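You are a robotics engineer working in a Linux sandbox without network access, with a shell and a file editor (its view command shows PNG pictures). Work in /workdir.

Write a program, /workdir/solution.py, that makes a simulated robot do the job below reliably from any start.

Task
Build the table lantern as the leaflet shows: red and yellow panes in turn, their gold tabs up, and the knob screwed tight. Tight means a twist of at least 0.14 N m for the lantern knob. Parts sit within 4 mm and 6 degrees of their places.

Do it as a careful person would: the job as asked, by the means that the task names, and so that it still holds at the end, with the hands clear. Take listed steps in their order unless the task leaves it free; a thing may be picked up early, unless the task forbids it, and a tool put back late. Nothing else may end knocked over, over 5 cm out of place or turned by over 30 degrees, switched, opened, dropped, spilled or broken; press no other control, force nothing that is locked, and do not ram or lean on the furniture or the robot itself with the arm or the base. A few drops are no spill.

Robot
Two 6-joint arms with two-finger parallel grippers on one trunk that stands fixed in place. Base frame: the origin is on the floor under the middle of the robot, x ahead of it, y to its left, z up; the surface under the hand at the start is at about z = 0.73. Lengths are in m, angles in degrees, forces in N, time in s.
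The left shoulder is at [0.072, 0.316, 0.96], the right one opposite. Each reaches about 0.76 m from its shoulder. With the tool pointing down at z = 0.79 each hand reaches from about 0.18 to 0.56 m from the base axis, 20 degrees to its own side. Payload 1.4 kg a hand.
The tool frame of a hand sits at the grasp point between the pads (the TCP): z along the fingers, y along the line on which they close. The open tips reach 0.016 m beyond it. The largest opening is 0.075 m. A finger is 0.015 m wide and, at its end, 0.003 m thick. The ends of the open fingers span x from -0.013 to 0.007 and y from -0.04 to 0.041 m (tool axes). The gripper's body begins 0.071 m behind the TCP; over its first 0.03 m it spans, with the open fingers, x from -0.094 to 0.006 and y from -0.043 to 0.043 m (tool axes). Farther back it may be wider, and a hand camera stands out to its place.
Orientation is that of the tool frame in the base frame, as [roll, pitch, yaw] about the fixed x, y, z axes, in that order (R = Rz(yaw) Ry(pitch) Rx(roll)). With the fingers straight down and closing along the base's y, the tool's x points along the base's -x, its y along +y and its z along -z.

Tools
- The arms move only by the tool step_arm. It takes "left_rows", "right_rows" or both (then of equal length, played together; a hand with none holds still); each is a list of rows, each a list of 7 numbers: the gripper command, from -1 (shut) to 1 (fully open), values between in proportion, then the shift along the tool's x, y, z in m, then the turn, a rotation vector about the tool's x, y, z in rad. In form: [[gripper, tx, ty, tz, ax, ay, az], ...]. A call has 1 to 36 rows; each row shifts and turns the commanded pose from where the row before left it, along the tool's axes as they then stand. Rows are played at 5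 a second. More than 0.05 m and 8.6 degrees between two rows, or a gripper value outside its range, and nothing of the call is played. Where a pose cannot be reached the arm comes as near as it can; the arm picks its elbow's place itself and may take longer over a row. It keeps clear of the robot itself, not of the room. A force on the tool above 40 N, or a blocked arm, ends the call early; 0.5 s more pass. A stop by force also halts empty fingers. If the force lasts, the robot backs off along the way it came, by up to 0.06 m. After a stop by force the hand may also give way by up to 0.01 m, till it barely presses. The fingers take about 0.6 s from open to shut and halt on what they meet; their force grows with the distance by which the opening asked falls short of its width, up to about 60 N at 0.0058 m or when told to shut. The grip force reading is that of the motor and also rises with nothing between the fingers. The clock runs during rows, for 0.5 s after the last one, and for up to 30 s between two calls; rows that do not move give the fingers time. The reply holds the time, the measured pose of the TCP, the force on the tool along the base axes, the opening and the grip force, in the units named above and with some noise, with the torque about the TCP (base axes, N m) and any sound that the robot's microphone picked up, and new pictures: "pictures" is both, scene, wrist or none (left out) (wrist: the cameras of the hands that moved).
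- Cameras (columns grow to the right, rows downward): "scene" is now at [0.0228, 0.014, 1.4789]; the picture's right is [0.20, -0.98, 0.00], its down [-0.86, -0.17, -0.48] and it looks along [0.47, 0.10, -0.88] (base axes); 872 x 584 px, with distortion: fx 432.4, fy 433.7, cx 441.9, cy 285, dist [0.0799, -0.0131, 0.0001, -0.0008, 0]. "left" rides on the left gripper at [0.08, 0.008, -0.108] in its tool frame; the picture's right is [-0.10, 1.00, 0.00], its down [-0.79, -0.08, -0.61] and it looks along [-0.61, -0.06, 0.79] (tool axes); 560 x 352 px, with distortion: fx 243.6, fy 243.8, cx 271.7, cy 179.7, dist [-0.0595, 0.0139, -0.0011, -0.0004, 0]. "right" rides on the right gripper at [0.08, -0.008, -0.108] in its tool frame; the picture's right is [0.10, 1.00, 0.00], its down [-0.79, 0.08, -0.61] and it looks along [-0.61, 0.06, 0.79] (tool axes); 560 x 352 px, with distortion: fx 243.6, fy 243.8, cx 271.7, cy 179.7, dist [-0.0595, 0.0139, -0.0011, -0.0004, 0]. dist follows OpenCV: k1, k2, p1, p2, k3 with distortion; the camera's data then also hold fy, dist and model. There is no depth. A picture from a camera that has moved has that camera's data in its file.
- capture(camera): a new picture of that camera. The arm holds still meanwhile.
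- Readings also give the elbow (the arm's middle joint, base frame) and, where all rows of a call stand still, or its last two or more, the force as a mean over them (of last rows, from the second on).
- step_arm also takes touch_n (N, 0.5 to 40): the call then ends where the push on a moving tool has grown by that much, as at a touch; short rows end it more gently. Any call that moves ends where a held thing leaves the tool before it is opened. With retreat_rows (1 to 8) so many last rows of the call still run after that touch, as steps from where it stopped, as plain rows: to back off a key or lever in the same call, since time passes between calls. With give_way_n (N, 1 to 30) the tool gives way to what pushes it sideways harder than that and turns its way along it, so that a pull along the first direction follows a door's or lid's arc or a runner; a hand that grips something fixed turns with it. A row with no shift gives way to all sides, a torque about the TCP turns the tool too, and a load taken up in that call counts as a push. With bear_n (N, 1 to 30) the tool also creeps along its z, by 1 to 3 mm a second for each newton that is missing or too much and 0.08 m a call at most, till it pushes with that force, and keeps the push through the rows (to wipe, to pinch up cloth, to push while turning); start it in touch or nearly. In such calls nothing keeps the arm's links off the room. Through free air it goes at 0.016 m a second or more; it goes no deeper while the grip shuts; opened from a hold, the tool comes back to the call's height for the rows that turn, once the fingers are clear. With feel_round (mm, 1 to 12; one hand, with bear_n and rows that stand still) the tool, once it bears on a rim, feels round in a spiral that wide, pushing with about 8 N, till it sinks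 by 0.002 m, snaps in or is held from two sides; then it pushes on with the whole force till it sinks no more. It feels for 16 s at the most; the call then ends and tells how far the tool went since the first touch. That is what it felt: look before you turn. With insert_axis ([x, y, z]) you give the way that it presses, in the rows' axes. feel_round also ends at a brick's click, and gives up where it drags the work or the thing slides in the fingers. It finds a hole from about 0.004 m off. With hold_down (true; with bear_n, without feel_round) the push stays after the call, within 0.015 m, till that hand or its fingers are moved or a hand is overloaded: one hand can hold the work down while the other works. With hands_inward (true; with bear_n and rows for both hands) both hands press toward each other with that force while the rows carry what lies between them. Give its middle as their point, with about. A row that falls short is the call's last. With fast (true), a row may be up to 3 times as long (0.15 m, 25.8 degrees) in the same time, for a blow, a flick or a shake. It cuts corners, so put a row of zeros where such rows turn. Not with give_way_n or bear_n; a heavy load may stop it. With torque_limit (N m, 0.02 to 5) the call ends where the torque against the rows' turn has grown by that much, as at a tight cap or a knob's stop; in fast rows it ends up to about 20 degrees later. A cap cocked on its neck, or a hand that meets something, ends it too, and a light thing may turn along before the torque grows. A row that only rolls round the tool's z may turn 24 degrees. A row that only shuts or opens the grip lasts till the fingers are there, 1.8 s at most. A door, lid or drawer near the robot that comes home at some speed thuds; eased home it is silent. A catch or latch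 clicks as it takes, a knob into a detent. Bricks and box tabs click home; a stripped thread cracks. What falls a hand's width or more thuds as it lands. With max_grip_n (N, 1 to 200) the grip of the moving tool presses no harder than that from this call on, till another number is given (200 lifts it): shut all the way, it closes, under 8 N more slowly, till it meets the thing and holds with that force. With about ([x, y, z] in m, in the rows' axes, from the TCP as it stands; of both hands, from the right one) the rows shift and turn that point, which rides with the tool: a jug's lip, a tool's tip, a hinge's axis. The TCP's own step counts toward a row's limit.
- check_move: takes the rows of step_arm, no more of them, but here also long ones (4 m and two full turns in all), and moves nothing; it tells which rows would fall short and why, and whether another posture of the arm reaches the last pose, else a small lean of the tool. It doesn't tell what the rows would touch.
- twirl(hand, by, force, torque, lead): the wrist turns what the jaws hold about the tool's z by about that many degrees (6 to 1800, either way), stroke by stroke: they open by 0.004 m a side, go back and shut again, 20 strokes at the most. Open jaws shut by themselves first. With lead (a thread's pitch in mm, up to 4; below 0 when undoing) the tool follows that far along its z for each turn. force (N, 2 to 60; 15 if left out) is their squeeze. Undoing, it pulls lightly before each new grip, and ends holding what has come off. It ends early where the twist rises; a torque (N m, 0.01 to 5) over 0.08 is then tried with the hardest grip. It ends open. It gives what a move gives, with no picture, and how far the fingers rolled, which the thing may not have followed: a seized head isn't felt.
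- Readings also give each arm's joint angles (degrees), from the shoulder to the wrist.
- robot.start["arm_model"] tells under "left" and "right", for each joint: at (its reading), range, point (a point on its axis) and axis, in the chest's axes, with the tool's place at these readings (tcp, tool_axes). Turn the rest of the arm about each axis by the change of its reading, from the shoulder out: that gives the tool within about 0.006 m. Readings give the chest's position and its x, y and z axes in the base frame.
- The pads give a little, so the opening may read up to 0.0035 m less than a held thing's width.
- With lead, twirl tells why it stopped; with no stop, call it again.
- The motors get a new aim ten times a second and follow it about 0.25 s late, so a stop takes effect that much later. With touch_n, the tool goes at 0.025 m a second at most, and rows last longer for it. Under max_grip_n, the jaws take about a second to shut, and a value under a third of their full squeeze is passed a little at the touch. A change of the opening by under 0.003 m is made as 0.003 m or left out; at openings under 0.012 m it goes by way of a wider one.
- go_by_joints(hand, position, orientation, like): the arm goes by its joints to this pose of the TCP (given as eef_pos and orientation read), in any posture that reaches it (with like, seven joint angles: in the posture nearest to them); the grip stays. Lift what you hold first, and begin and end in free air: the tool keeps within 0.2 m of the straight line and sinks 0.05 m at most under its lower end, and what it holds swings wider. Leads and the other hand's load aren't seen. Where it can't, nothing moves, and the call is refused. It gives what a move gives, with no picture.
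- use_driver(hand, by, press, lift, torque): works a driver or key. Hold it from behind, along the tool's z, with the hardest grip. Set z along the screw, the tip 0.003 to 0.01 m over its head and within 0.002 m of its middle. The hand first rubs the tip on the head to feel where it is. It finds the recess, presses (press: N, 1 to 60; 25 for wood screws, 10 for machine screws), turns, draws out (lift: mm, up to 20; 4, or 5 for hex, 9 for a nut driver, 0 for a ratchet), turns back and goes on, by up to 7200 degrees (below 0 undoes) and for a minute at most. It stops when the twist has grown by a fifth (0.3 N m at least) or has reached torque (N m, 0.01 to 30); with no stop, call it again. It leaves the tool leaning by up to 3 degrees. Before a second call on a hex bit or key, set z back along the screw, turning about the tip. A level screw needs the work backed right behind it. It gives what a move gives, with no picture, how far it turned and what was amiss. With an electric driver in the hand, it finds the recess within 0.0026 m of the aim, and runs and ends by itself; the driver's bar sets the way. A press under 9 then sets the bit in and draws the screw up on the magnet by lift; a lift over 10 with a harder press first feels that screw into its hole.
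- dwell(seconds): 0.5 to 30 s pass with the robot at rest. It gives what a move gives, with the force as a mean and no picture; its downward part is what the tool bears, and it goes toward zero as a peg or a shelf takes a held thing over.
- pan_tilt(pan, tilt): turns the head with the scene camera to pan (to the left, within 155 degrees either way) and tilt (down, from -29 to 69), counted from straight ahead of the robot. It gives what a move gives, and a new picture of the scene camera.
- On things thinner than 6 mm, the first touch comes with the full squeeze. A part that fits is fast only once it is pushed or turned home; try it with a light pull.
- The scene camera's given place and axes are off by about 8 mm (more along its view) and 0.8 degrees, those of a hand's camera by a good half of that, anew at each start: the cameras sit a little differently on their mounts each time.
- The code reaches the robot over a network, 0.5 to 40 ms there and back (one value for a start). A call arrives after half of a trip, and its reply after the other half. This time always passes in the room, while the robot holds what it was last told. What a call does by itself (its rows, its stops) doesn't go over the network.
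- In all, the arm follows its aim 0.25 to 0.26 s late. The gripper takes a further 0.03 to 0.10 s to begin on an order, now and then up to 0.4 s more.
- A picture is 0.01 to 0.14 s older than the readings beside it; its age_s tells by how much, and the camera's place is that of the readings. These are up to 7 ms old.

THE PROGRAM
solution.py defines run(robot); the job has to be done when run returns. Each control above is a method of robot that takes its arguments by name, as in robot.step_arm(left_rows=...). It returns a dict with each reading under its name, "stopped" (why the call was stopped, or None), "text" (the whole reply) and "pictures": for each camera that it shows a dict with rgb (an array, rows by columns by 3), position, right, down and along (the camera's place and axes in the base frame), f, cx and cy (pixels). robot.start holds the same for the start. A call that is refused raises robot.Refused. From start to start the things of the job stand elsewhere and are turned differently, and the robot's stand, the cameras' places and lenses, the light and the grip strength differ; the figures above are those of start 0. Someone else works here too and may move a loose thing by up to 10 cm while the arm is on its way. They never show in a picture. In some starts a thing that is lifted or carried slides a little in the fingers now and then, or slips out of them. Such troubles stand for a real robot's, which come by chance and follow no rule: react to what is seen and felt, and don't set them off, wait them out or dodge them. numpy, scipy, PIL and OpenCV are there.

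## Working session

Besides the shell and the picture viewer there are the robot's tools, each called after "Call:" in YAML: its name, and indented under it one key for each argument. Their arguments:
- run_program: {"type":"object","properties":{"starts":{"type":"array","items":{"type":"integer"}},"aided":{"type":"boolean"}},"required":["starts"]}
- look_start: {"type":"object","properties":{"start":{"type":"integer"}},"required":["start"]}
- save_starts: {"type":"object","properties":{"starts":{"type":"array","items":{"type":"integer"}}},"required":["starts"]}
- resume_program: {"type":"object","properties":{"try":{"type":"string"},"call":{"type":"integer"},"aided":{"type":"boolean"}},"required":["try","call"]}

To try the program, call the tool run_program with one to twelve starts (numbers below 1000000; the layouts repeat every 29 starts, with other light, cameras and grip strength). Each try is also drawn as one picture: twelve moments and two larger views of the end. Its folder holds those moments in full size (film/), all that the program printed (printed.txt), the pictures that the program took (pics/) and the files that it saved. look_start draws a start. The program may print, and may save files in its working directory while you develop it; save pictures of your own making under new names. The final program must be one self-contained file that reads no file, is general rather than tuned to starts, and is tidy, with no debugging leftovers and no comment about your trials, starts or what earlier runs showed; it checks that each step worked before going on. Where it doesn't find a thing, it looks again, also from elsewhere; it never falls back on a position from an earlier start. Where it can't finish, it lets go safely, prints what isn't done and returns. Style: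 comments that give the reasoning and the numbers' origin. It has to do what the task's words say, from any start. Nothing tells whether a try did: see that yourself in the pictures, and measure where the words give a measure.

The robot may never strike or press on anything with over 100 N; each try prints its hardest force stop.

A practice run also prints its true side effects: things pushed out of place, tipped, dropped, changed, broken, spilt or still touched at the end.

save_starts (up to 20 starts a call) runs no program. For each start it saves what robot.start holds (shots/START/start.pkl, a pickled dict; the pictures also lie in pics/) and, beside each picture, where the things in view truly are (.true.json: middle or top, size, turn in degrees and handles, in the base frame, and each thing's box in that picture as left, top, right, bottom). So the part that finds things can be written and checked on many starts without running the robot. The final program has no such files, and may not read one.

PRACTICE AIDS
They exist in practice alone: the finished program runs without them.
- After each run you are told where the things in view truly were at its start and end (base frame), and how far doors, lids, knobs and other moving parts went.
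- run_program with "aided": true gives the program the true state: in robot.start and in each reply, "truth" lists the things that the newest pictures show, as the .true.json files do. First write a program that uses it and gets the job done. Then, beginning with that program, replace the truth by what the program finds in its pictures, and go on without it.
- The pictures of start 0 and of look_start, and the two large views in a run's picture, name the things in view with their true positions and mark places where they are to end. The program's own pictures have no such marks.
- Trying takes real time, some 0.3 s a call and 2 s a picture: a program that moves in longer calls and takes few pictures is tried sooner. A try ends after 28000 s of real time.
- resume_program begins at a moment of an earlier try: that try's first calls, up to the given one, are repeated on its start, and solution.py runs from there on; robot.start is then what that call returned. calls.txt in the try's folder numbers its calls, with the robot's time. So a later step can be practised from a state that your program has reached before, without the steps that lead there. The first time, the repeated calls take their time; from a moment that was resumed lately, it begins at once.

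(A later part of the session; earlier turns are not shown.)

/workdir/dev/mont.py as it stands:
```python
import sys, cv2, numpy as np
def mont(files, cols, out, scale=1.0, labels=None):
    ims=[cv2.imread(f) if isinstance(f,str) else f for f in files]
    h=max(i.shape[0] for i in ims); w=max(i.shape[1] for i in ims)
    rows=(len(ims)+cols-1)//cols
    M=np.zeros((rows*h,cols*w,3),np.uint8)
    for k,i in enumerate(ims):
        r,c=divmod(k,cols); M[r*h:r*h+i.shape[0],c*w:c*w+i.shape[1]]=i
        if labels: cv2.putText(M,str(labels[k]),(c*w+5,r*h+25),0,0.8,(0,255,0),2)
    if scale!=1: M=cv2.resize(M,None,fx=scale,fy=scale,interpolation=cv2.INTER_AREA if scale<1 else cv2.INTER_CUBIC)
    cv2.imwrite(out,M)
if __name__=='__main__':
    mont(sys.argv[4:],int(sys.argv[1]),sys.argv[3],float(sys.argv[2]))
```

View /workdir/view/a.png

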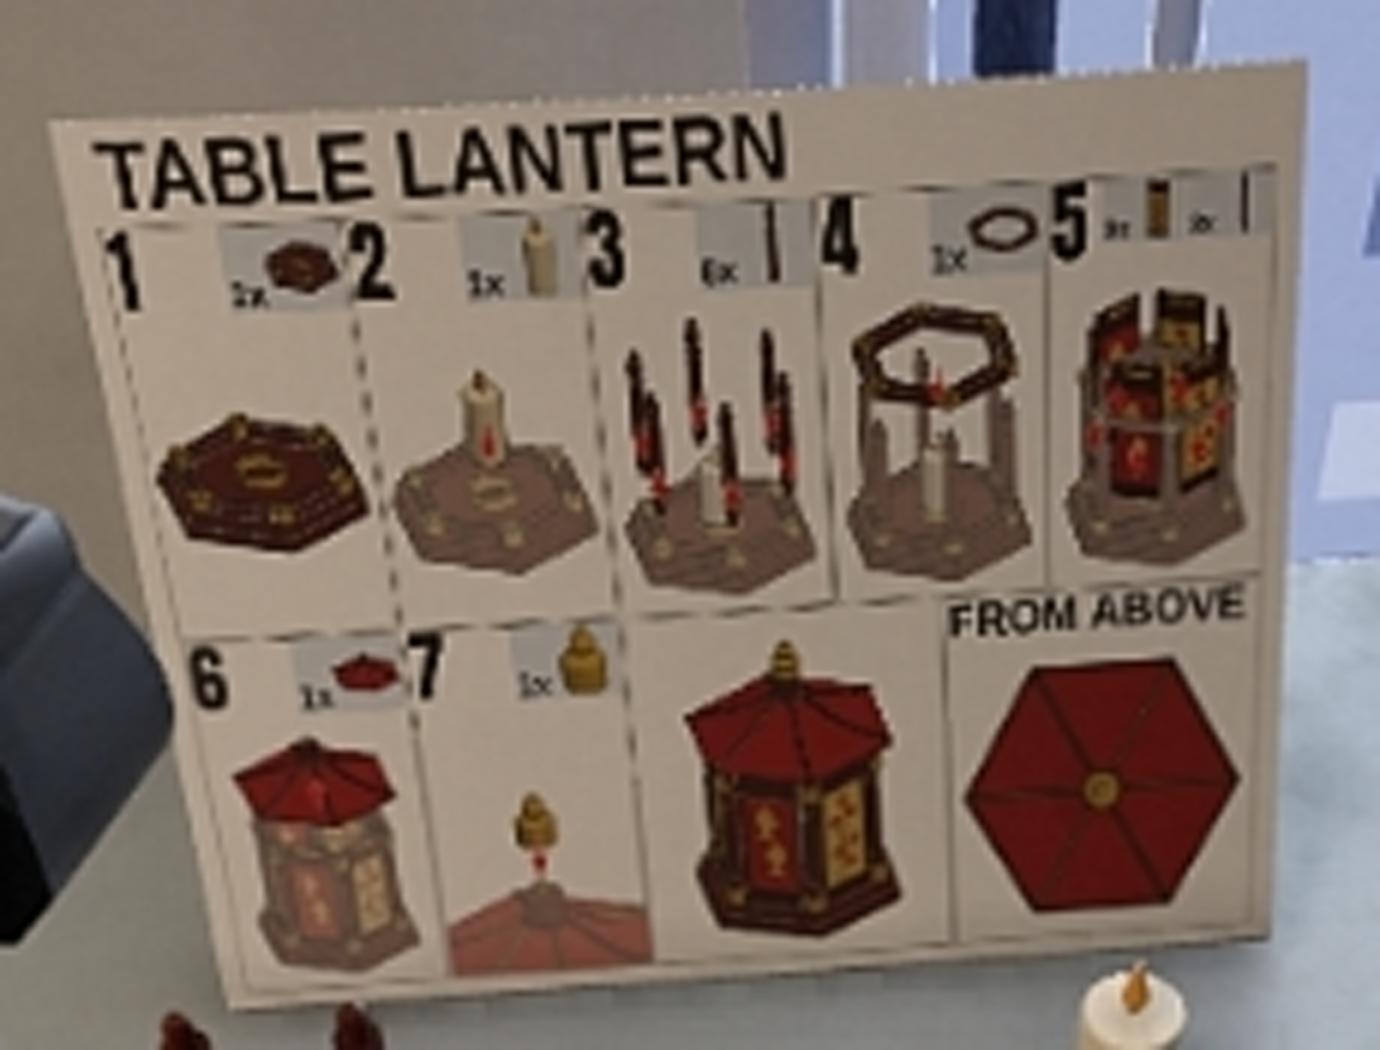

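View /workdir/view/b.png

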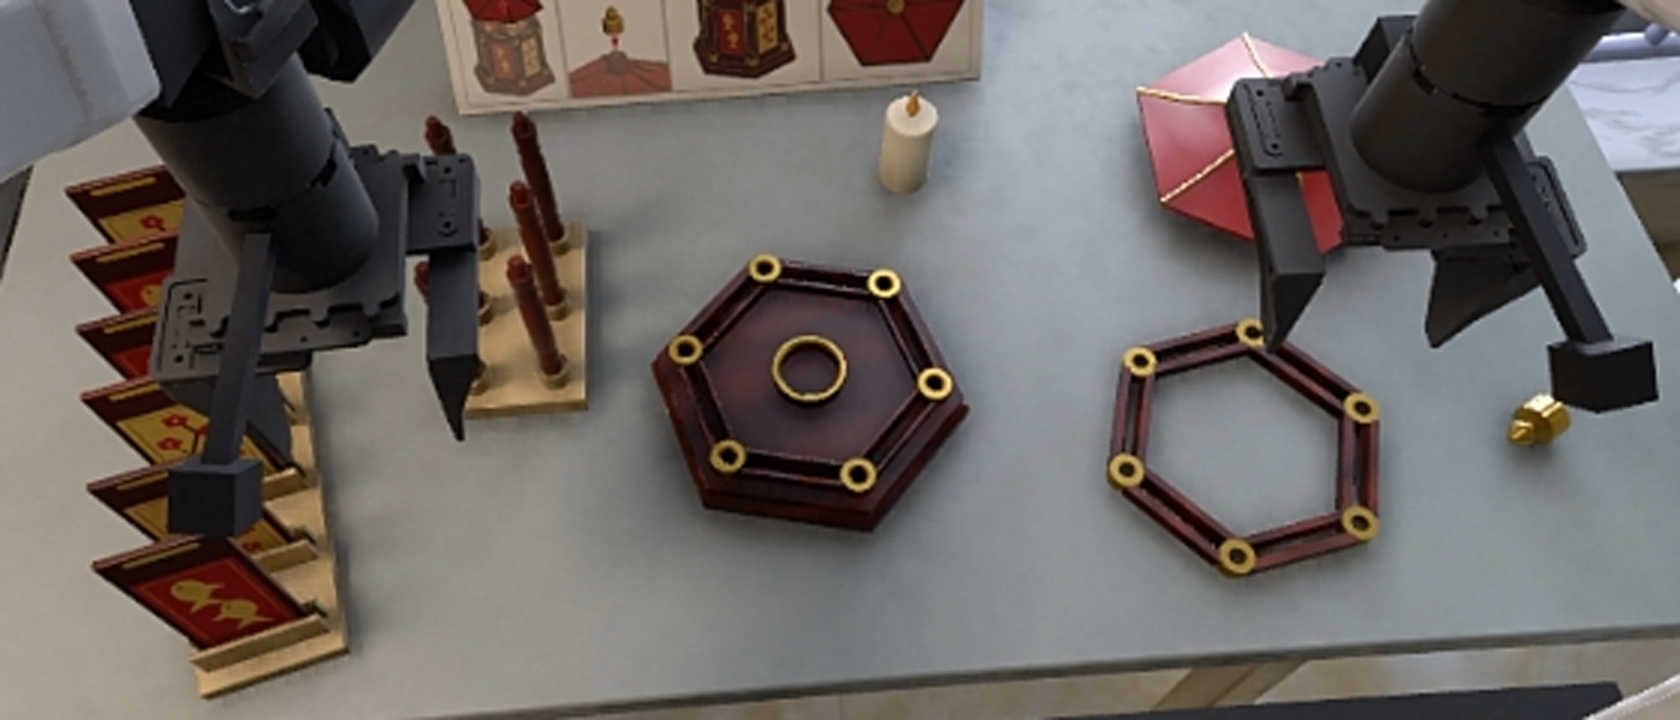

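```bash
cd /workdir; cat > dev/kin.py <<'E'
import numpy as np, pickle
from scipy.spatial.transform import Rotation as Rot
def rv(v): return Rot.from_rotvec(v).as_matrix()
def pose(R,p):
    T=np.eye(4); T[:3,:3]=R; T[:3,3]=p; return T
def inv(T): return pose(T[:3,:3].T,-T[:3,:3].T@T[:3,3])
def read_pose(r,h): return pose(Rot.from_euler('xyz',r[h+'_orientation'],degrees=True).as_matrix(),r[h+'_eef_pos'])
IDX=[0,1,3,4,5,6]
class Kin:
    def __init__(s,start,h):
        m=start['arm_model'][h]
        s.at=np.radians(m['at'])[IDX]; s.rng=np.radians(m['range'])[IDX]
        s.pt=np.array(m['point'])[IDX]+start['chest position']
        a=np.array(m['axis'])[IDX]; s.ax=a/np.linalg.norm(a,axis=1)[:,None]
        s.T0=pose(Rot.from_matrix(np.array(m['tool_axes']).T).as_matrix(),np.array(m['tcp'])+start['chest position'])
    def fk(s,q,jac=False):
        T=np.eye(4); P=[];A=[]
        for i in range(6):
            P.append(T[:3,:3]@s.pt[i]+T[:3,3]);A.append(T[:3,:3]@s.ax[i])
            R=rv(s.ax[i]*(q[i]-s.at[i])); T=T@pose(R,s.pt[i]-R@s.pt[i])
        T=T@s.T0
        if not jac: return T
        P=np.array(P);A=np.array(A)
        return T,np.vstack([np.cross(A,T[:3,3]-P).T,A.T]),P,A
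    def ik(s,T,q=None):
        q=s.at.copy() if q is None else q.copy()
        for it in range(60):
            C,J,_,_=s.fk(q,True)
            e=np.r_[T[:3,3]-C[:3,3],Rot.from_matrix(T[:3,:3]@C[:3,:3].T).as_rotvec()]
            if np.abs(e).max()<1e-5: break
            d=np.linalg.solve(J.T@J+1e-4*np.eye(6),J.T@e); d*=min(1,0.4/np.abs(d).max())
            q=np.clip(q+d,s.rng[:,0],s.rng[:,1])
        return q,np.abs(e).max()
if __name__=='__main__':
    np.set_printoptions(precision=4,suppress=True,linewidth=150)
    for s in [0,1,5]:
        d=pickle.load(open(f'shots/{s}/start.pkl','rb'))
        for h in ['left','right']:
            k=Kin(d,h)
            T,J,P,A=k.fk(np.radians([0,0,90,0,90,0]),True)
            print(s,h); print(np.c_[P,A]); print(T[:3])
E
python3 dev/kin.py | head -44
```

```text
0 left
[[ 0.0599  0.3     0.9191  0.      0.     -1.    ]
 [ 0.0799  0.3     0.96   -0.0001  1.      0.    ]
 [ 0.0799  0.3     1.224  -0.0001  1.      0.    ]
 [ 0.3249  0.3     1.284  -0.0001  1.     -0.    ]
 [ 0.3988  0.3     1.3235  0.0001  0.      1.    ]
 [ 0.4342  0.3     1.284  -1.     -0.0001  0.0001]]
[[-0.0001 -0.0001  1.      0.5651]
 [ 0.0001  1.      0.0001  0.3   ]
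 [-1.      0.0001 -0.0001  1.2399]]
0 right
[[ 0.0599 -0.3     0.9191  0.      0.      1.    ]
 [ 0.0799 -0.3     0.96    0.      1.      0.    ]
 [ 0.08   -0.2999  1.224   0.      1.      0.    ]
 [ 0.3249 -0.2999  1.284   0.      1.     -0.    ]
 [ 0.3989 -0.3     1.3235 -0.0001  0.     -1.    ]
 [ 0.4342 -0.3     1.2839  1.      0.     -0.0001]]
[[-0.0001 -0.      1.      0.5652]
 [-0.0001  1.      0.     -0.3   ]
 [-1.     -0.0001 -0.0001  1.2399]]
1 left
[[ 0.0603  0.2999  0.9192  0.      0.     -1.    ]
 [ 0.0803  0.2999  0.9601 -0.      1.      0.    ]
 [ 0.0803  0.2998  1.2241 -0.      1.      0.    ]
 [ 0.3253  0.2999  1.2841 -0.      1.     -0.    ]
 [ 0.3994  0.2999  1.3236  0.0001  0.      1.    ]
 [ 0.4346  0.2999  1.2841 -1.     -0.0001  0.0001]]
[[-0.0001 -0.0001  1.      0.5657]
 [-0.      1.      0.0001  0.3   ]
 [-1.     -0.     -0.0001  1.2401]]
1 right
[[ 0.0603 -0.3001  0.9192  0.      0.      1.    ]
 [ 0.0803 -0.3001  0.9601 -0.0001  1.      0.    ]
 [ 0.0803 -0.3001  1.2241 -0.0001  1.     -0.    ]
 [ 0.3253 -0.3001  1.2841 -0.0001  1.      0.    ]
 [ 0.3993 -0.3001  1.3236 -0.0001 -0.     -1.    ]
 [ 0.4346 -0.3001  1.2841  1.      0.     -0.    ]]
[[-0.     -0.      1.      0.5656]
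 [-0.      1.      0.     -0.3001]
 [-1.     -0.     -0.      1.24  ]]
5 left
[[ 0.06    0.2999  0.919   0.      0.     -1.    ]
 [ 0.08    0.2999  0.9599 -0.      1.      0.    ]
 [ 0.08    0.2998  1.2239 -0.      1.      0.    ]
```

```bash
cd /workdir; cat > dev/base.py <<'E'
import numpy as np, pickle, time
from scipy.spatial.transform import Rotation as Rot
np.set_printoptions(precision=4,suppress=True,linewidth=150)
def rv(v): return Rot.from_rotvec(v).as_matrix()
def pose(R,p):
    T=np.eye(4); T[:3,:3]=R; T[:3,3]=p; return T
def inv(T): return pose(T[:3,:3].T,-T[:3,:3].T@T[:3,3])
def read_pose(r,h): return pose(Rot.from_euler('xyz',r[h+'_orientation'],degrees=True).as_matrix(),r[h+'_eef_pos'])
IDX=[0,1,3,4,5,6]
DOWN=np.diag([-1.,1,-1])
def tool(p,yaw=0,pitch=0,side=0):
    return pose(rv([0,0,np.radians(yaw)])@rv([np.radians(side),0,0])@rv([0,-np.radians(pitch),0])@DOWN,p)
class Kin:
    def __init__(s,start,h):
        m=start['arm_model'][h]
        s.at=np.radians(m['at'])[IDX]; s.rng=np.radians(m['range'])[IDX]
        s.pt=np.array(m['point'])[IDX]+start['chest position']
        a=np.array(m['axis'])[IDX]; s.ax=a/np.linalg.norm(a,axis=1)[:,None]
        s.T0=pose(Rot.from_matrix(np.array(m['tool_axes']).T).as_matrix(),np.array(m['tcp'])+start['chest position'])
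    def fk(s,q,jac=False):
        T=np.eye(4); P=[];A=[]
        for i in range(6):
            P.append(T[:3,:3]@s.pt[i]+T[:3,3]);A.append(T[:3,:3]@s.ax[i])
            R=rv(s.ax[i]*(q[i]-s.at[i])); T=T@pose(R,s.pt[i]-R@s.pt[i])
        T=T@s.T0
        if not jac: return T
        P=np.array(P);A=np.array(A)
        return T,np.vstack([np.cross(A,T[:3,3]-P).T,A.T]),P,A
    def ik(s,T,q=None):
        q=s.at.copy() if q is None else q.copy()
        for it in range(60):
            C,J,_,_=s.fk(q,True)
            e=np.r_[T[:3,3]-C[:3,3],Rot.from_matrix(T[:3,:3]@C[:3,:3].T).as_rotvec()]
            if np.abs(e).max()<1e-5: break
            d=np.linalg.solve(J.T@J+1e-4*np.eye(6),J.T@e); d*=min(1,0.4/np.abs(d).max())
            q=np.clip(q+d,s.rng[:,0],s.rng[:,1])
        return q,np.abs(e).max()
class Bot:
    def __init__(s,robot):
        s.r=robot; s.last=robot.start; s.log=[('start',{},robot.start)]
        s.kin={h:Kin(robot.start,h) for h in ('left','right')}
        s.cmd={h:read_pose(robot.start,h) for h in s.kin}
        s.grip={h:1.0 for h in s.kin}
    def call(s,name,**kw):
        r=getattr(s.r,name)(**kw); s.log.append((name,kw,r))
        if 'left_eef_pos' in r: s.last=r
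        if r.get('stopped'): print('  stopped:',r['stopped'])
        return r
    def q(s,h): return np.radians(s.last[h+'_joint angles'])[IDX]
    def rows(s,h,path,g):
        out=[];C=s.cmd[h]
        for T in path:
            D=inv(C)@T; out.append([float(g),*map(float,D[:3,3]),*map(float,Rot.from_matrix(D[:3,:3]).as_rotvec())]); C=T
        return out
    def play(s,h,path,g=None,**kw):
        if g is not None: s.grip[h]=g
        for i in range(0,len(path),36):
            part=path[i:i+36]
            r=s.call('step_arm',**{h+'_rows':s.rows(h,part,s.grip[h])},**kw)
            s.cmd[h]=part[-1]
            if r['stopped']: s.cmd[h]=read_pose(r,h); break
        M=read_pose(r,h); D=inv(s.cmd[h])@M
        print(len(s.log)-1,h,'err mm',((M[:3,3]-s.cmd[h][:3,3])*1000).round(1),'deg',np.degrees(Rot.from_matrix(M[:3,:3]@s.cmd[h][:3,:3].T).as_rotvec()).round(2),'F',r[h+'_contact_force'],'gap',r[h+'_finger_gap'],'q',np.degrees(s.q(h)).round(1))
        return r
    def line(s,h,T,step=0.03,ang=6,**kw):
        C=s.cmd[h]; w=Rot.from_matrix(T[:3,:3]@C[:3,:3].T).as_rotvec(); d=T[:3,3]-C[:3,3]
        n=max(1,int(np.ceil(max(np.linalg.norm(d)/step,np.degrees(np.linalg.norm(w))/ang))))
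        return s.play(h,[pose(rv(w*k/n)@C[:3,:3],C[:3,3]+d*k/n) for k in range(1,n+1)],**kw)
    def joints(s,h,q,**kw):
        k=s.kin[h]; q0=k.ik(s.cmd[h],s.q(h))[0]
        n=1
        while True:
            path=[k.fk(q0+(q-q0)*i/n) for i in range(1,n+1)]
            R=np.array(s.rows(h,path,0))
            if np.linalg.norm(R[:,1:4],axis=1).max()<0.04 and np.linalg.norm(R[:,4:],axis=1).max()<0.13: break
            n+=1
        return s.play(h,path,**kw)
    def go(s,h,T,**kw):
        q,e=s.kin[h].ik(T,s.q(h))
        if e>1e-3: print('UNREACHABLE',e,np.degrees(q)); return
        return s.joints(h,q,**kw)
    def save(s): pickle.dump(s.log,open('log.pkl','wb'))
E
cat dev/base.py > solution.py; cat >> solution.py <<'E'
def run(robot):
    b=Bot(robot)
    try:
        b.joints('left',np.radians([-80,-10,105,80,90,0]))
        b.joints('right',np.radians([-80,-10,105,80,90,0]))
        print(b.last['text'])
        r=b.call('capture',camera='scene'); print(r['text'], r.keys())
        r=b.call('pan_tilt',pan=-60,tilt=45); print(r['text'], r.keys())
        b.call('pan_tilt',pan=60,tilt=45)
        b.call('pan_tilt',pan=0,tilt=55)
        h='right'
        for T in [tool([0.30,-0.5,0.92],-20,0),tool([0.30,-0.5,0.81],-20,0),tool([0.30,-0.5,0.92],-20,0),tool([0.32,-0.34,0.82],0,0),
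                  tool([0.32,-0.34,0.92],0,0),tool([0.50,-0.40,0.87],-10,10),tool([0.50,-0.40,0.87],-10,30),tool([0.4,-0.3,0.95],0,10),tool([0.36,-0.12,0.85],40,0),tool([0.36,-0.12,0.85],40,-15),tool([0.36,-0.12,0.85],40,25),tool([0.53,-0.18,0.87],20,25),tool([0.53,-0.18,0.9],20,50),tool([0.5,-0.1,0.98],20,50)]:
            b.go(h,T,pictures='both' if T[2,3]<0.9 else 'wrist')
        b.joints('right',np.radians([-80,-10,105,80,90,0]))
        h='left'
        for T in [tool([0.24,0.28,0.96],0,0),tool([0.24,0.28,0.94],0,25),tool([0.39,0.16,0.96],-20,10),tool([0.40,0.15,0.93],-10,25)]:
            b.go(h,T,pictures='both')
        print(robot.check_move(left_rows=[[1,0,0,-0.3,0,0,0]]))
    finally:
        b.save()
E
python3 - <<'E'
exec(open('/workdir/dev/base.py').read())
d=pickle.load(open('/workdir/shots/4/start.pkl','rb'))
for h in ['left','right']:
    k=Kin(d,h); print(np.degrees(k.at), k.fk(np.radians([-80,-10,105,80,90,0]))[:3,3])
k=Kin(d,'right')
for T in [tool([0.30,-0.5,0.92],-20,0),tool([0.30,-0.5,0.81],-20,0),tool([0.30,-0.5,0.92],-20,0),tool([0.32,-0.34,0.82],0,0),
                  tool([0.32,-0.34,0.92],0,0),tool([0.50,-0.40,0.87],-10,10),tool([0.50,-0.40,0.87],-10,30),tool([0.4,-0.3,0.95],0,10),tool([0.36,-0.12,0.85],40,0),tool([0.36,-0.12,0.85],40,-15),tool([0.36,-0.12,0.85],40,25),tool([0.53,-0.18,0.87],20,25),tool([0.53,-0.18,0.9],20,50),tool([0.5,-0.1,0.98],20,50)]:
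    q,e=k.ik(T); print(np.degrees(q).round(0),round(e,4))
E
```

```text
[26.09  7.   95.83 76.96 89.47 25.88] [0.0948 0.4975 1.0154]
[-0.08  3.67 99.67 76.55 90.35 -0.41] [ 0.0948 -0.4975  1.0155]
[-37.  19.  96.  65.  90. -17.] 0.0
[-37.  28. 110.  42.  90. -17.] 0.0
[-37.  19.  96.  65.  90. -17.] 0.0
[ -7.  19. 122.  40.  90.  -7.] 0.0
[ -7.   9. 109.  62.  90.  -7.] 0.0
[-13.  44.  68.  58.  90.  -3.] 0.0
[-13.  26. 100.  24.  88.  -3.] 0.0
[ 0. 15. 93. 62. 90.  0.] 0.0
[32. 32. 94. 54. 90. -8.] 0.0
[33. 47. 74. 75. 92. -7.] 0.0
[ 30.  12. 124.  20.  86.  -9.] 0.0
[14. 37. 81. 37. 87. -5.] 0.0
[ 13.  20. 113.  -2.  85.  -5.] 0.0
[ 26.  13. 102.  15.  94.   4.] 0.0
```

Call:
run_program:
  starts: [4]
  aided: true

```text
start 4: the program ran to its end; ended at 45 s after 26 calls; force stops 0; side effects: none; picture: runs/004_start4/film.png
truly, at the start (base frame, m): lantern foot middle [0.422, -0.053, 0.75], turned -103.0 degrees; battery candle middle [0.608, -0.144, 0.777], turned -145.0 degrees; lantern post middle [0.441, 0.175, 0.82], turned -180.0 degrees; lantern post middle [0.496, 0.175, 0.82], turned -180.0 degrees; lantern post middle [0.551, 0.175, 0.82], turned -180.0 degrees; lantern post middle [0.441, 0.121, 0.82], turned -180.0 degrees; lantern post middle [0.496, 0.121, 0.82], turned -180.0 degrees; lantern post middle [0.551, 0.121, 0.82], turned -180.0 degrees; fish pane middle [0.275, 0.291, 0.82], turned -75.0 degrees; blossom pane middle [0.321, 0.303, 0.82], turned -75.0 degrees; fish pane middle [0.418, 0.328, 0.82], turned -75.0 degrees; blossom pane middle [0.372, 0.317, 0.82], turned -75.0 degrees; fish pane middle [0.466, 0.341, 0.82], turned -75.0 degrees; blossom pane middle [0.514, 0.353, 0.82], turned -75.0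 degrees; crown frame middle [0.359, -0.342, 0.736], turned -79.0 degrees; lantern roof middle [0.595, -0.422, 0.779], turned -63.0 degrees
truly, at the end (base frame, m): lantern foot middle [0.422, -0.053, 0.75], turned -103.0 degrees; battery candle middle [0.608, -0.144, 0.777], turned -145.0 degrees; lantern post middle [0.441, 0.175, 0.82], turned -180.0 degrees; lantern post middle [0.496, 0.175, 0.82], turned -180.0 degrees; lantern post middle [0.551, 0.175, 0.82], turned -180.0 degrees; lantern post middle [0.441, 0.121, 0.82], turned -180.0 degrees; lantern post middle [0.496, 0.121, 0.82], turned -180.0 degrees; lantern post middle [0.551, 0.121, 0.82], turned -180.0 degrees; fish pane middle [0.275, 0.291, 0.82], turned -75.0 degrees; blossom pane middle [0.321, 0.303, 0.82], turned -75.0 degrees; fish pane middle [0.418, 0.328, 0.82], turned -75.0 degrees; blossom pane middle [0.372, 0.317, 0.82], turned -75.0 degrees; fish pane middle [0.466, 0.341, 0.82], turned -75.0 degrees; blossom pane middle [0.514, 0.353, 0.82], turned -75.0 degrees; crown frame middle [0.359, -0.342, 0.736], turned -79.0 degrees; lantern roof middle [0.595, -0.422, 0.779], turned -63.0 degrees
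he shoulder); short by 0.078 m and 0.0 degrees; no clear posture reaches the last pose from here; it does with the tool turned by [-5.0, -30.0, 0.0] degrees about the base axes)', 'truth': [{'name': 'lantern foot', 'centre': [0.422, -0.053, 0.75], 'size': [0.224, 0.194, 0.04], 'yaw': -103.0, 'tilt': 0, 'foot_top_z': [0.73, 0.77]}, {'name': 'battery candle', 'centre': [0.608, -0.144, 0.777], 'size': [0.038, 0.038, 0.094], 'yaw': -145.0, 'tilt': 0, 'foot_top_z': [0.73, 0.824]}, {'name': 'lantern post', 'centre': [0.441, 0.175, 0.82], 'size': [0.016, 0.016, 0.141], 'yaw': -180.0, 'tilt': 0, 'foot_top_z': [0.75, 0.891]}, {'name': 'lantern post', 'centre': [0.496, 0.175, 0.82], 'size': [0.016, 0.016, 0.141], 'yaw': -180.0, 'tilt': 0, 'foot_top_z': [0.75, 0.891]}, {'name': 'lantern post', 'centre': [0.551, 0.175, 0.82], 'size': [0.016, 0.016, 0.141], 'yaw': -180.0, 'tilt': 0, 'foot_top_z': [0.75, 0.891]}, {'name': 'lantern post', 'centre': [0.441, 0.121, 0.82], 'size': [0.016, 0.016, 0.141], 'yaw': -180.0, 'tilt': 0, 'foot_top_z': [0.75, 0.891]}, {'name': 'lantern post', 'centre': [0.496, 0.121, 0.82], 'size': [0.016, 0.016, 0.141], 'yaw': -180.0, 'tilt': 0, 'foot_top_z': [0.75, 0.891]}, {'name': 'lantern post', 'centre': [0.551, 0.121, 0.82], 'size': [0.016, 0.016, 0.141], 'yaw': -180.0, 'tilt': 0, 'foot_top_z': [0.75, 0.891]}, {'name': 'fish pane', 'centre': [0.275, 0.291, 0.82], 'size': [0.06, 0.005, 0.153], 'yaw': -75.0, 'tilt': 1, 'foot_top_z': [0.744, 0.897]}, {'name': 'blossom pane', 'centre': [0.321, 0.303, 0.82], 'size': [0.06, 0.005, 0.153], 'yaw': -75.0, 'tilt': 1, 'foot_top_z': [0.744, 0.897]}, {'name': 'fish pane', 'centre': [0.418, 0.328, 0.82], 'size': [0.06, 0.005, 0.153], 'yaw': -75.0, 'tilt': 1, 'foot_top_z': [0.744, 0.897]}, {'name': 'blossom pane', 'centre':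 [0.372, 0.317, 0.82], 'size': [0.06, 0.005, 0.153], 'yaw': -75.0, 'tilt': 1, 'foot_top_z': [0.744, 0.897]}, {'name': 'fish pane', 'centre': [0.466, 0.341, 0.82], 'size': [0.06, 0.005, 0.153], 'yaw': -75.0, 'tilt': 1, 'foot_top_z': [0.744, 0.897]}, {'name': 'blossom pane', 'centre': [0.514, 0.353, 0.82], 'size': [0.06, 0.005, 0.153], 'yaw': -75.0, 'tilt': 1, 'foot_top_z': [0.744, 0.897]}, {'name': 'crown frame', 'centre': [0.359, -0.342, 0.736], 'size': [0.192, 0.169, 0.012], 'yaw': -79.0, 'tilt': 0, 'foot_top_z': [0.73, 0.742]}, {'name': 'lantern roof', 'centre': [0.595, -0.422, 0.779], 'size': [0.216, 0.187, 0.099], 'yaw': -63.0, 'tilt': 0, 'foot_top_z': [0.73, 0.829]}], 'pictures': {}}
```

```bash
cd /workdir; ls runs/004_start4 runs/004_start4/pics | tr '\n' ' '; cut -c1-400 runs/004_start4/printed.txt | grep -v "^left_\|^right_\|^chest"; cat runs/004_start4/calls.txt | cut -c1-150 | head -5
```

```text
runs/004_start4: calls.txt film film.png log.pkl pics printed.txt solution.py  runs/004_start4/pics: 000_left.json 000_left.png 000_right.json 000_right.png 000_scene.json 000_scene.png 004_scene.json 004_scene.png 005_scene.json 005_scene.png 006_scene.json 006_scene.png 007_scene.json 007_scene.png 008_right.json 008_right.png 009_right.json 009_right.png 009_scene.json 009_scene.png 010_right.json 010_right.png 011_right.json 011_right.png 011_scene.json 011_scene.png 012_right.json 012_right.png 013_right.json 013_right.png 013_scene.json 013_scene.png 014_right.json 014_right.png 014_scene.json 014_scene.png 015_right.json 015_right.png 016_right.json 016_right.png 016_scene.json 016_scene.png 017_right.json 017_right.png 017_scene.json 017_scene.png 018_right.json 018_right.png 018_scene.json 018_scene.png 019_right.json 019_right.png 019_scene.json 019_scene.png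 020_right.json 020_right.png 021_right.json 021_right.png 024_left.json 024_left.png 024_scene.json 024_scene.png 025_left.json 025_left.png 025_scene.json 025_scene.png 026_left.json 026_left.png 026_scene.json 026_scene.png 027_left.json 027_left.png 027_scene.json 027_scene.png 1 left err mm [-0.6  5.4  3.4] deg [0.44 0.22 0.22] F [2.4, 1.4, 0.1] gap 0.075 q [-80.2  -9.2 103.5  80.3  90.3   0. ]
2 right err mm [ 0.1 -2.4  2. ] deg [-0.24  0.26 -0.03] F [0.4, 1.6, -1.2] gap 0.075 q [-79.9  -9.6 104.1  80.3  90.3   0.1]
time_s: 5.9
right joints allow a turn about the tool's z of: [130.0, -130.0]
head pan, tilt: [-4.8, 60.0]
taken dict_keys(['stopped', 'text', 'taken', 'truth', 'pictures'])
time_s: 7.6
head pan, tilt: [-59.9, 45.1] dict_keys(['stopped', 'text', 'time_s', 'left_eef_pos', 'left_orientation', 'left_contact_force', 'left_wrist_torque', 'left_finger_gap', 'left_grasp_force', 'left_joint angles', 'left_elbow', 'right_eef_pos', 'right_orientation', 'right_contact_force', 'right_wrist_torque', 'right_finger_gap', 'right_grasp_force', 'right_joint angles', 'right_elbow', 'chest position'
7 right err mm [-3.2  1.7  3.4] deg [ 0.32 -0.01 -0.6 ] F [-3.8, 2.9, -0.7] gap 0.075 q [-37.7  18.5  96.   65.7  89.8 -17.1]
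8 right err mm [ 1.6 -3.   5.4] deg [-0.31 -0.84 -0.5 ] F [1.5, -1.2, 2.8] gap 0.075 q [-37.8  27.6 109.2  42.3  89.8 -17.3]
9 right err mm [-1.9  0.1 -6.3] deg [ 0.78  0.67 -0.5 ] F [-1.6, 1.8, -4.0] gap 0.075 q [-37.7  20.1  96.2  64.7  89.8 -17.2]
10 right err mm [-0.3 -2.1 -0.9] deg [0.8 0.6 0.2] F [4.2, -1.7, -0.2] gap 0.075 q [ -8.2  19.3 121.1  40.3  89.3  -8.5]
11 right err mm [-2.4  0.2 -7.2] deg [0.9  0.8  0.09] F [-1.4, -0.9, -3.4] gap 0.075 q [ -7.9   9.8 109.5  61.6  89.3  -8. ]
12 right err mm [-1.2  2.2  4.5] deg [0.07 0.39 0.6 ] F [-11.5, 1.8, -1.5] gap 0.075 q [-12.5  43.8  67.2  59.4  89.5  -3. ]
13 right err mm [ 2.4  0.9 -4.2] deg [-0.34  0.57  0.35] F [8.6, -2.0, 0.5] gap 0.075 q [-12.8  27.2  99.4  23.9  88.8  -2.9]
14 right err mm [ 0.   1.5 -5.4] deg [0.19 0.7  0.43] F [3.6, -0.3, -2.0] gap 0.075 q [ 0.1 16.2 93.1 61.4 89.7 -0.2]
15 right err mm [1.1 1.9 6.3] deg [ 0.52 -0.48 -0.7 ] F [-2.5, -1.4, 1.2] gap 0.075 q [32.  31.1 93.3 54.9 89.8 -7.3]
16 right err mm [ 0.7 -0.2  2.2] deg [ 0.81 -0.36 -0.1 ] F [-8.8, -7.6, -0.3] gap 0.075 q [32.5 45.7 74.2 74.3 91.5 -7.3]
17 right err mm [ 1.9  1.2 -0.9] deg [-0.38  0.6  -0.16] F [4.3, 3.7, 0.9] gap 0.075 q [ 30.2  12.8 122.3  20.9  85.9  -8.8]
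18 right err mm [-0.3  2.5  5.3] deg [ 0.29 -0.53  0.64] F [-11.1, -2.7, -1.6] gap 0.075 q [14.2 36.5 81.3 36.8 87.2 -5.8]
19 right err mm [ 0.2  1.4 -3.9] deg [-0.49  0.57  0.3 ] F [8.1, 2.4, 0.3] gap 0.075 q [ 13.1  20.3 112.2  -1.5  84.8  -4.9]
20 right err mm [-3.3 -0.7 -7.4] deg [-0.41  0.92  0.32] F [-0.2, -0.5, -3.2] gap 0.075 q [ 25.6  13.4 102.6  15.1  93.9   3.4]
21 right err mm [ 2.3 -2.3 -0.6] deg [ 0.08  0.21 -0.12] F [1.5, -0.8, -0.4] gap 0.075 q [-79.4  -9.4 104.6  79.9  90.2   0.7]
22 left err mm [ 0.8 -2.5 -0.4] deg [-0.5  0.1 -0.2] F [3.0, 0.8, 1.4] gap 0.075 q [  5.4  -9.9 118.2  71.7  89.5   5.2]
23 left err mm [-0.  -0.7  3.6] deg [-0.09  1.5  -0.14] F [2.4, -0.3, 4.2] gap 0.075 q [  7.5 -33.6 137.   53.3  92.8   6.7]
24 left err mm [-2.5  3.7 -1.6] deg [0.27 0.75 0.8 ] F [-5.4, 3.3, -3.5] gap 0.075 q [22.5 19.4 85.8 65.6 90.6  3.3]
25 left err mm [-1.3  1.6 -3.9] deg [ 0.16  1.9  -0.38] F [6.1, -1.3, 1.7] gap 0.075 q [ 24.6  11.1 105.1  41.3  95.4  13.1]
{'stopped': None, 'text': 'left hand would fall short: row 1 (row 1: joint 4 at its end (1 is at the shoulder); short by 0.078 m and 0.0 degrees; no clear posture reaches the last pose from here; it does with the tool turned by [-5.0, -30.0, 0.0] degrees about the base axes)', 'left hand would fall short': 'row 1 (row 1: joint 4 at its end (1 is at the shoulder); short by 0.078 m and 0.0 degrees; 
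1 3.2 s step_arm
2 5.9 s step_arm
3 5.9 s capture
4 7.6 s pan_tilt
5 10.0 s pan_tilt
```

```bash
cd /workdir; p=runs/004_start4/pics; python3 dev/mont.py 2 1 view/a.png $p/004_scene.png $p/005_scene.png $p/006_scene.png $p/007_scene.png; python3 dev/mont.py 2 1.7 view/b.png $p/009_right.png $p/011_right.png $p/012_right.png $p/013_right.png $p/014_right.png $p/016_right.png
```

```text
(no output)
```

View /workdir/view/a.png

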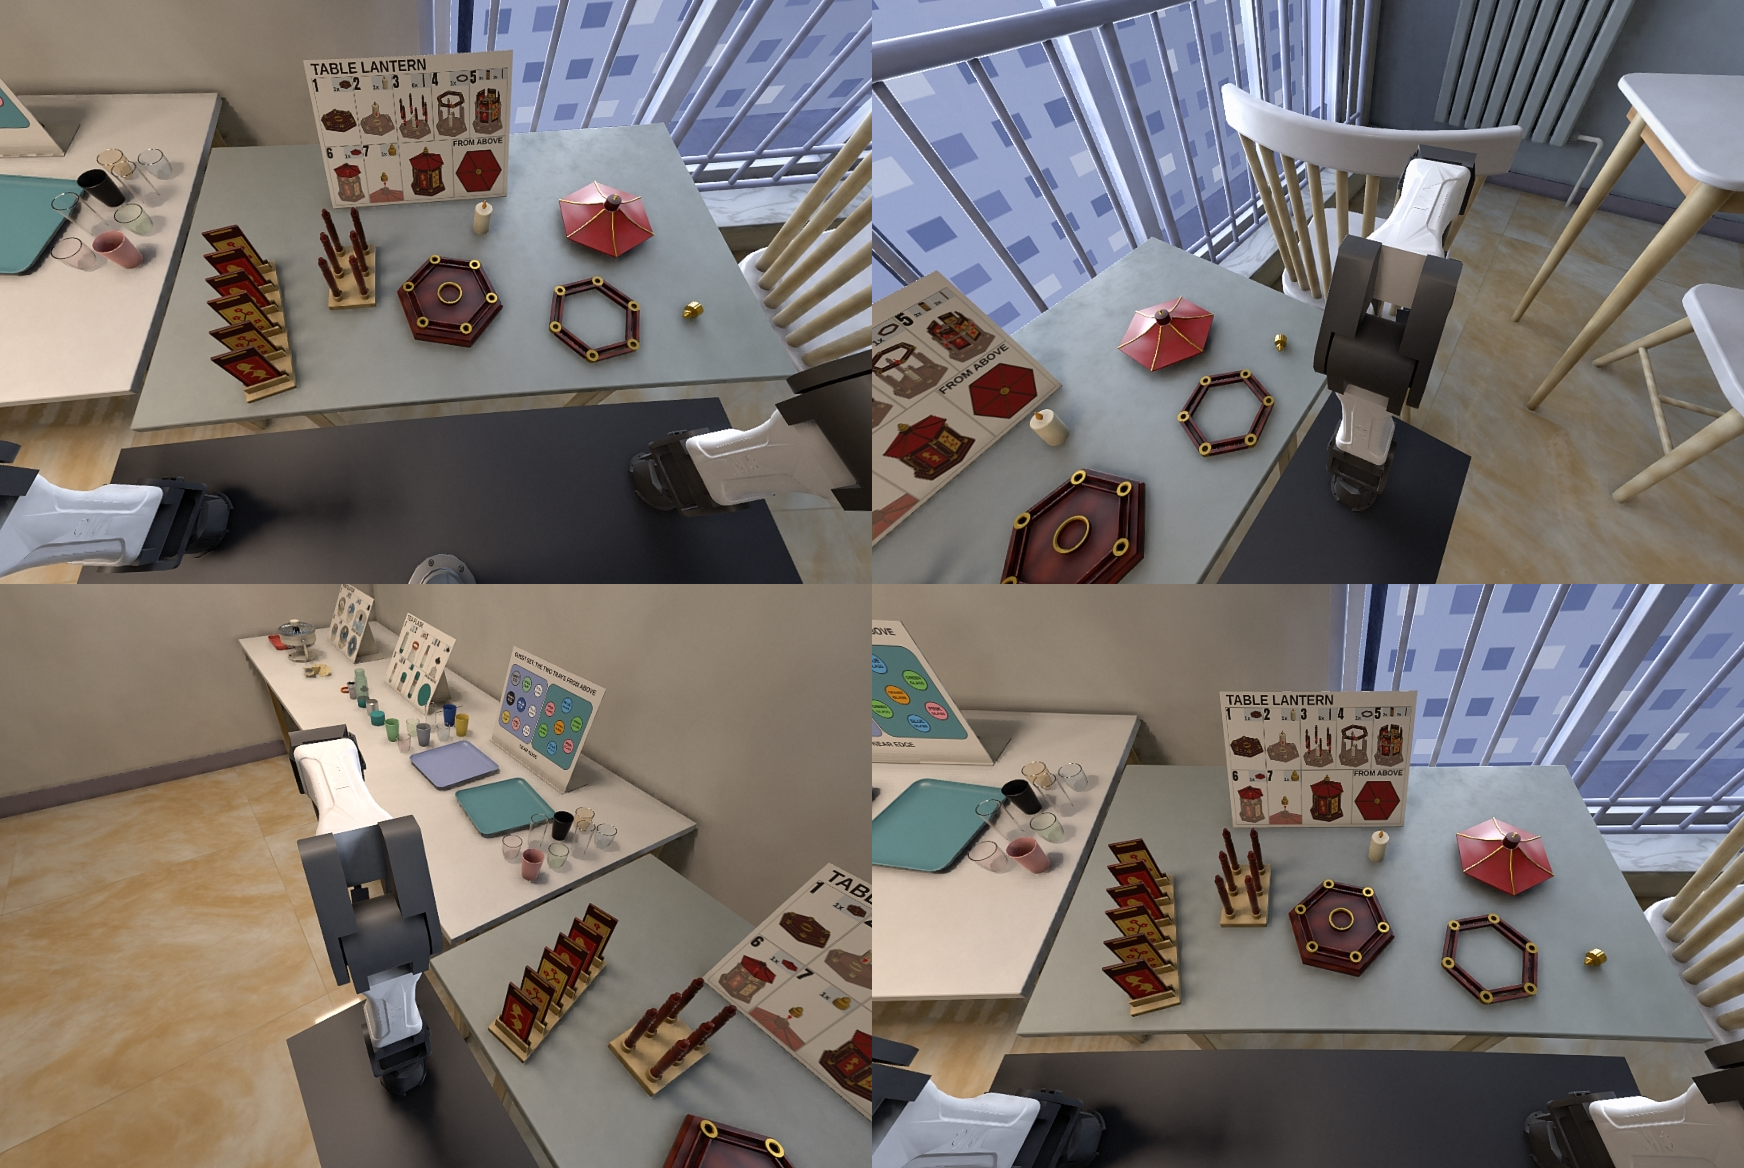

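View /workdir/view/b.png

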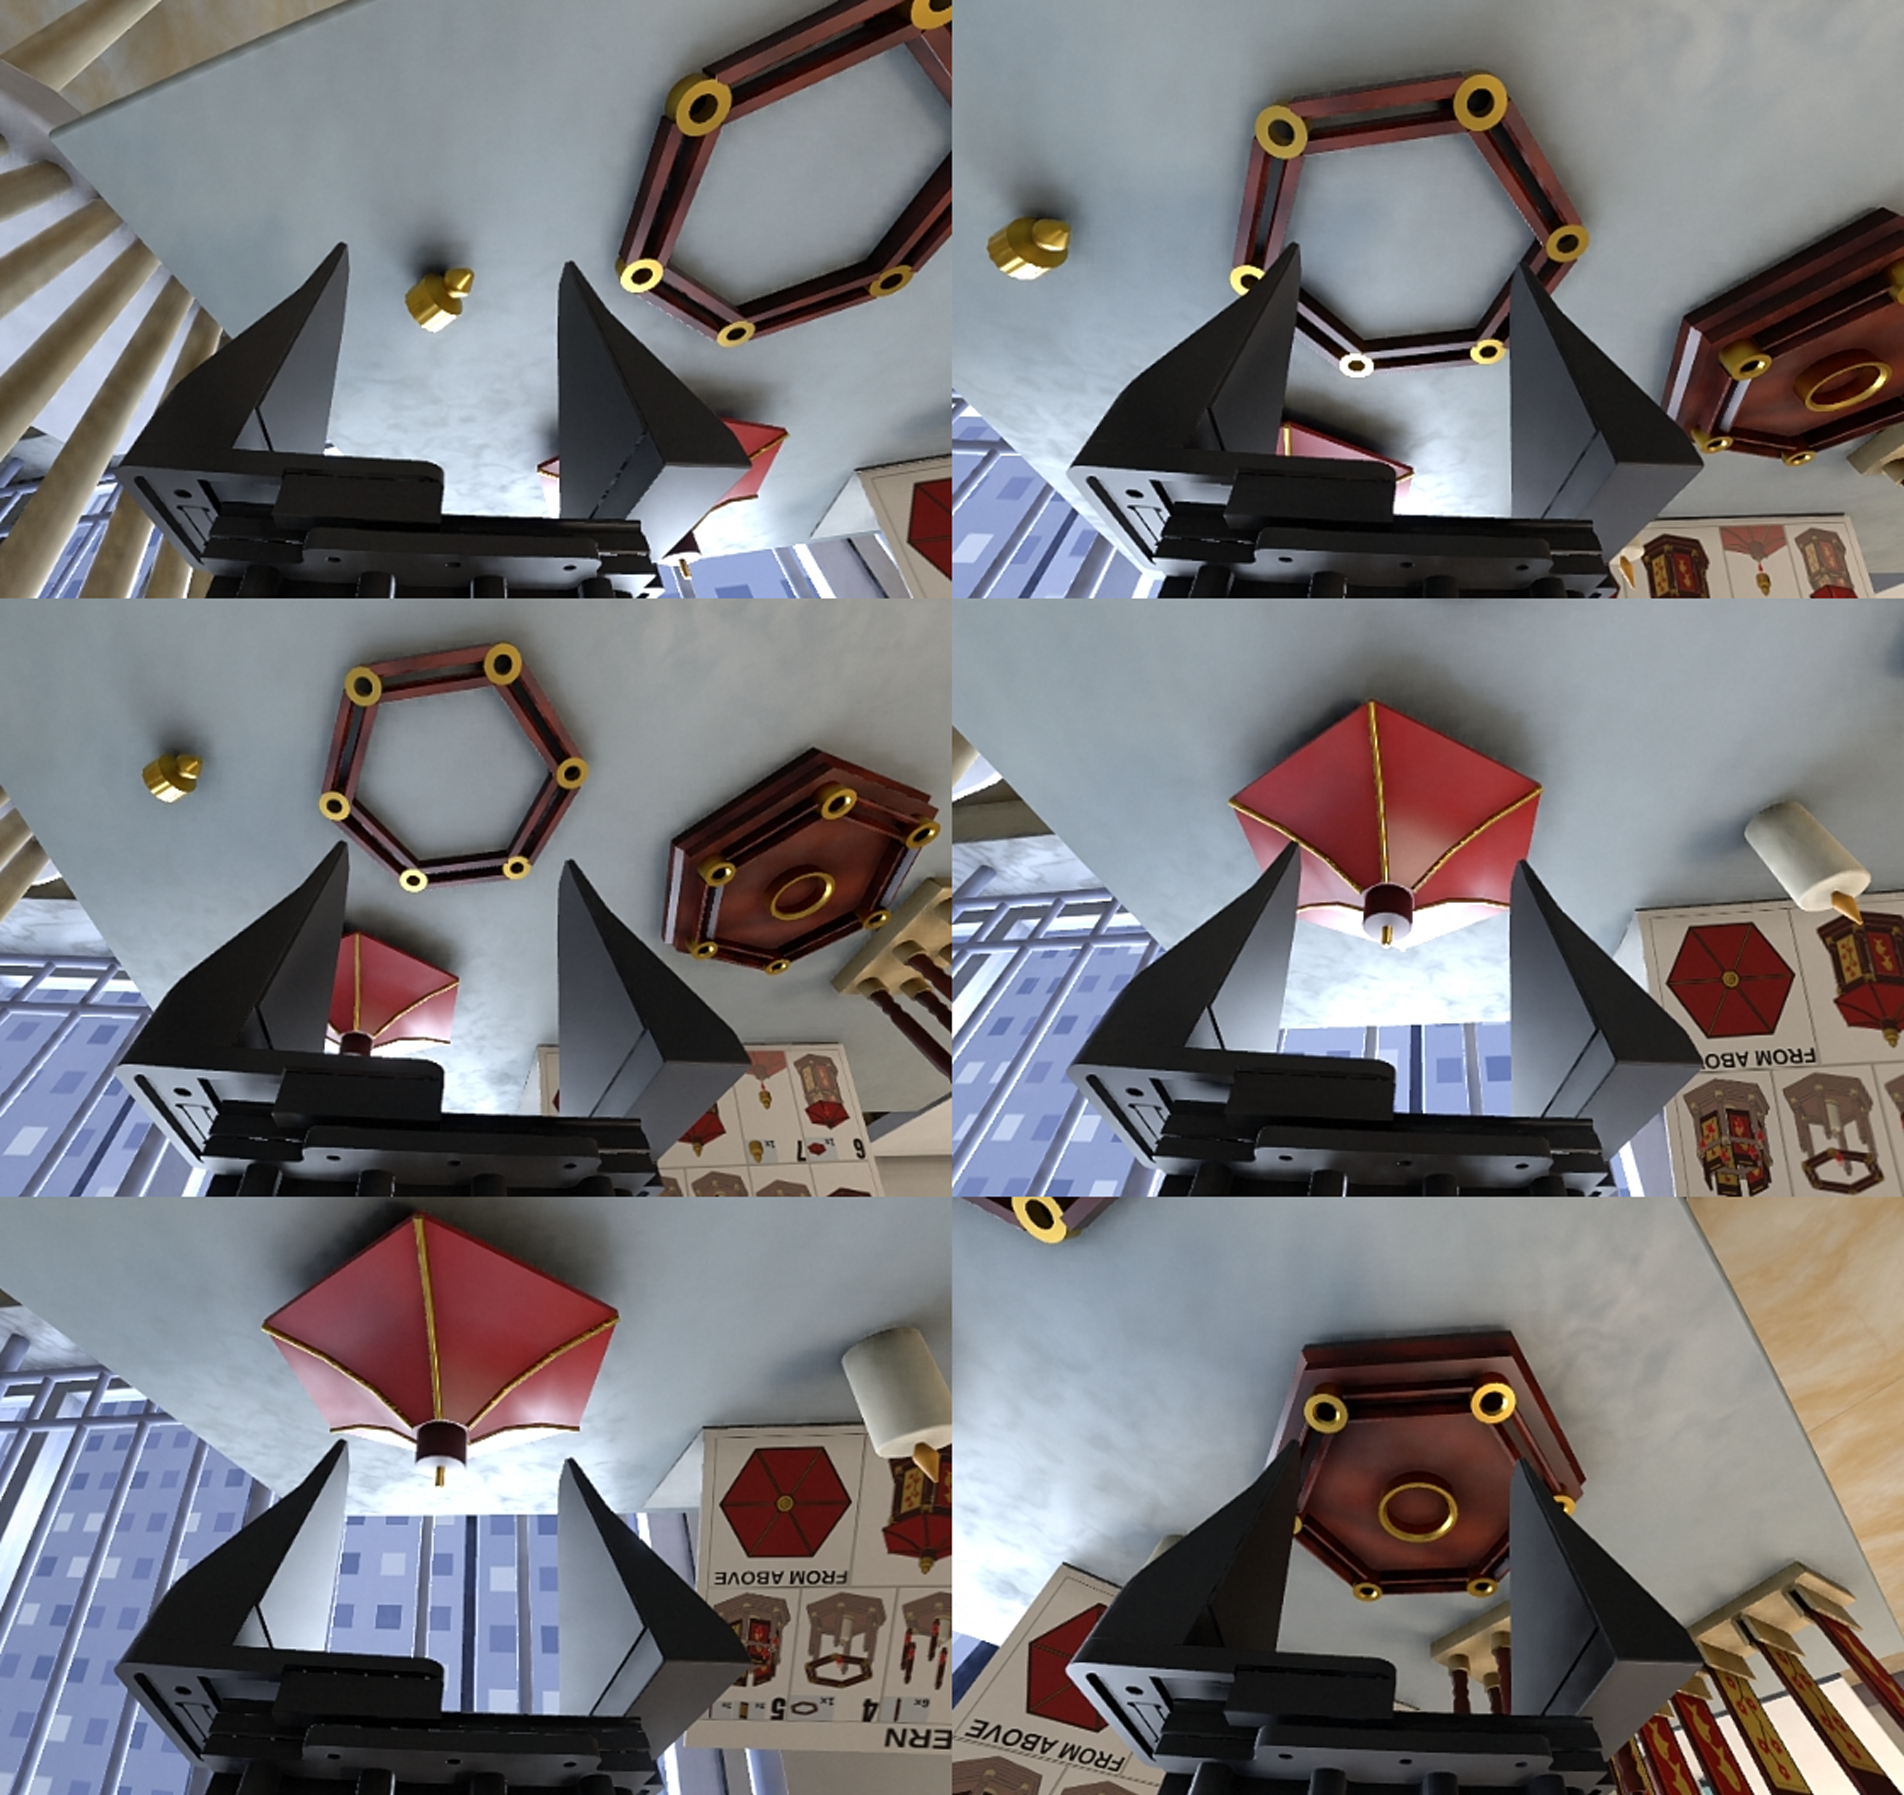

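```bash
cd /workdir; p=runs/004_start4/pics; python3 - <<'E'
import sys,cv2; sys.path.insert(0,'dev')
from mont import mont
p='runs/004_start4/pics/'
mont([cv2.imread(p+f+'.png')[::-1,::-1] for f in ['017_right','018_right','020_right','024_left','025_left','027_left']],2,'view/b.png',1.7)
E
```

```text
(no output)
```

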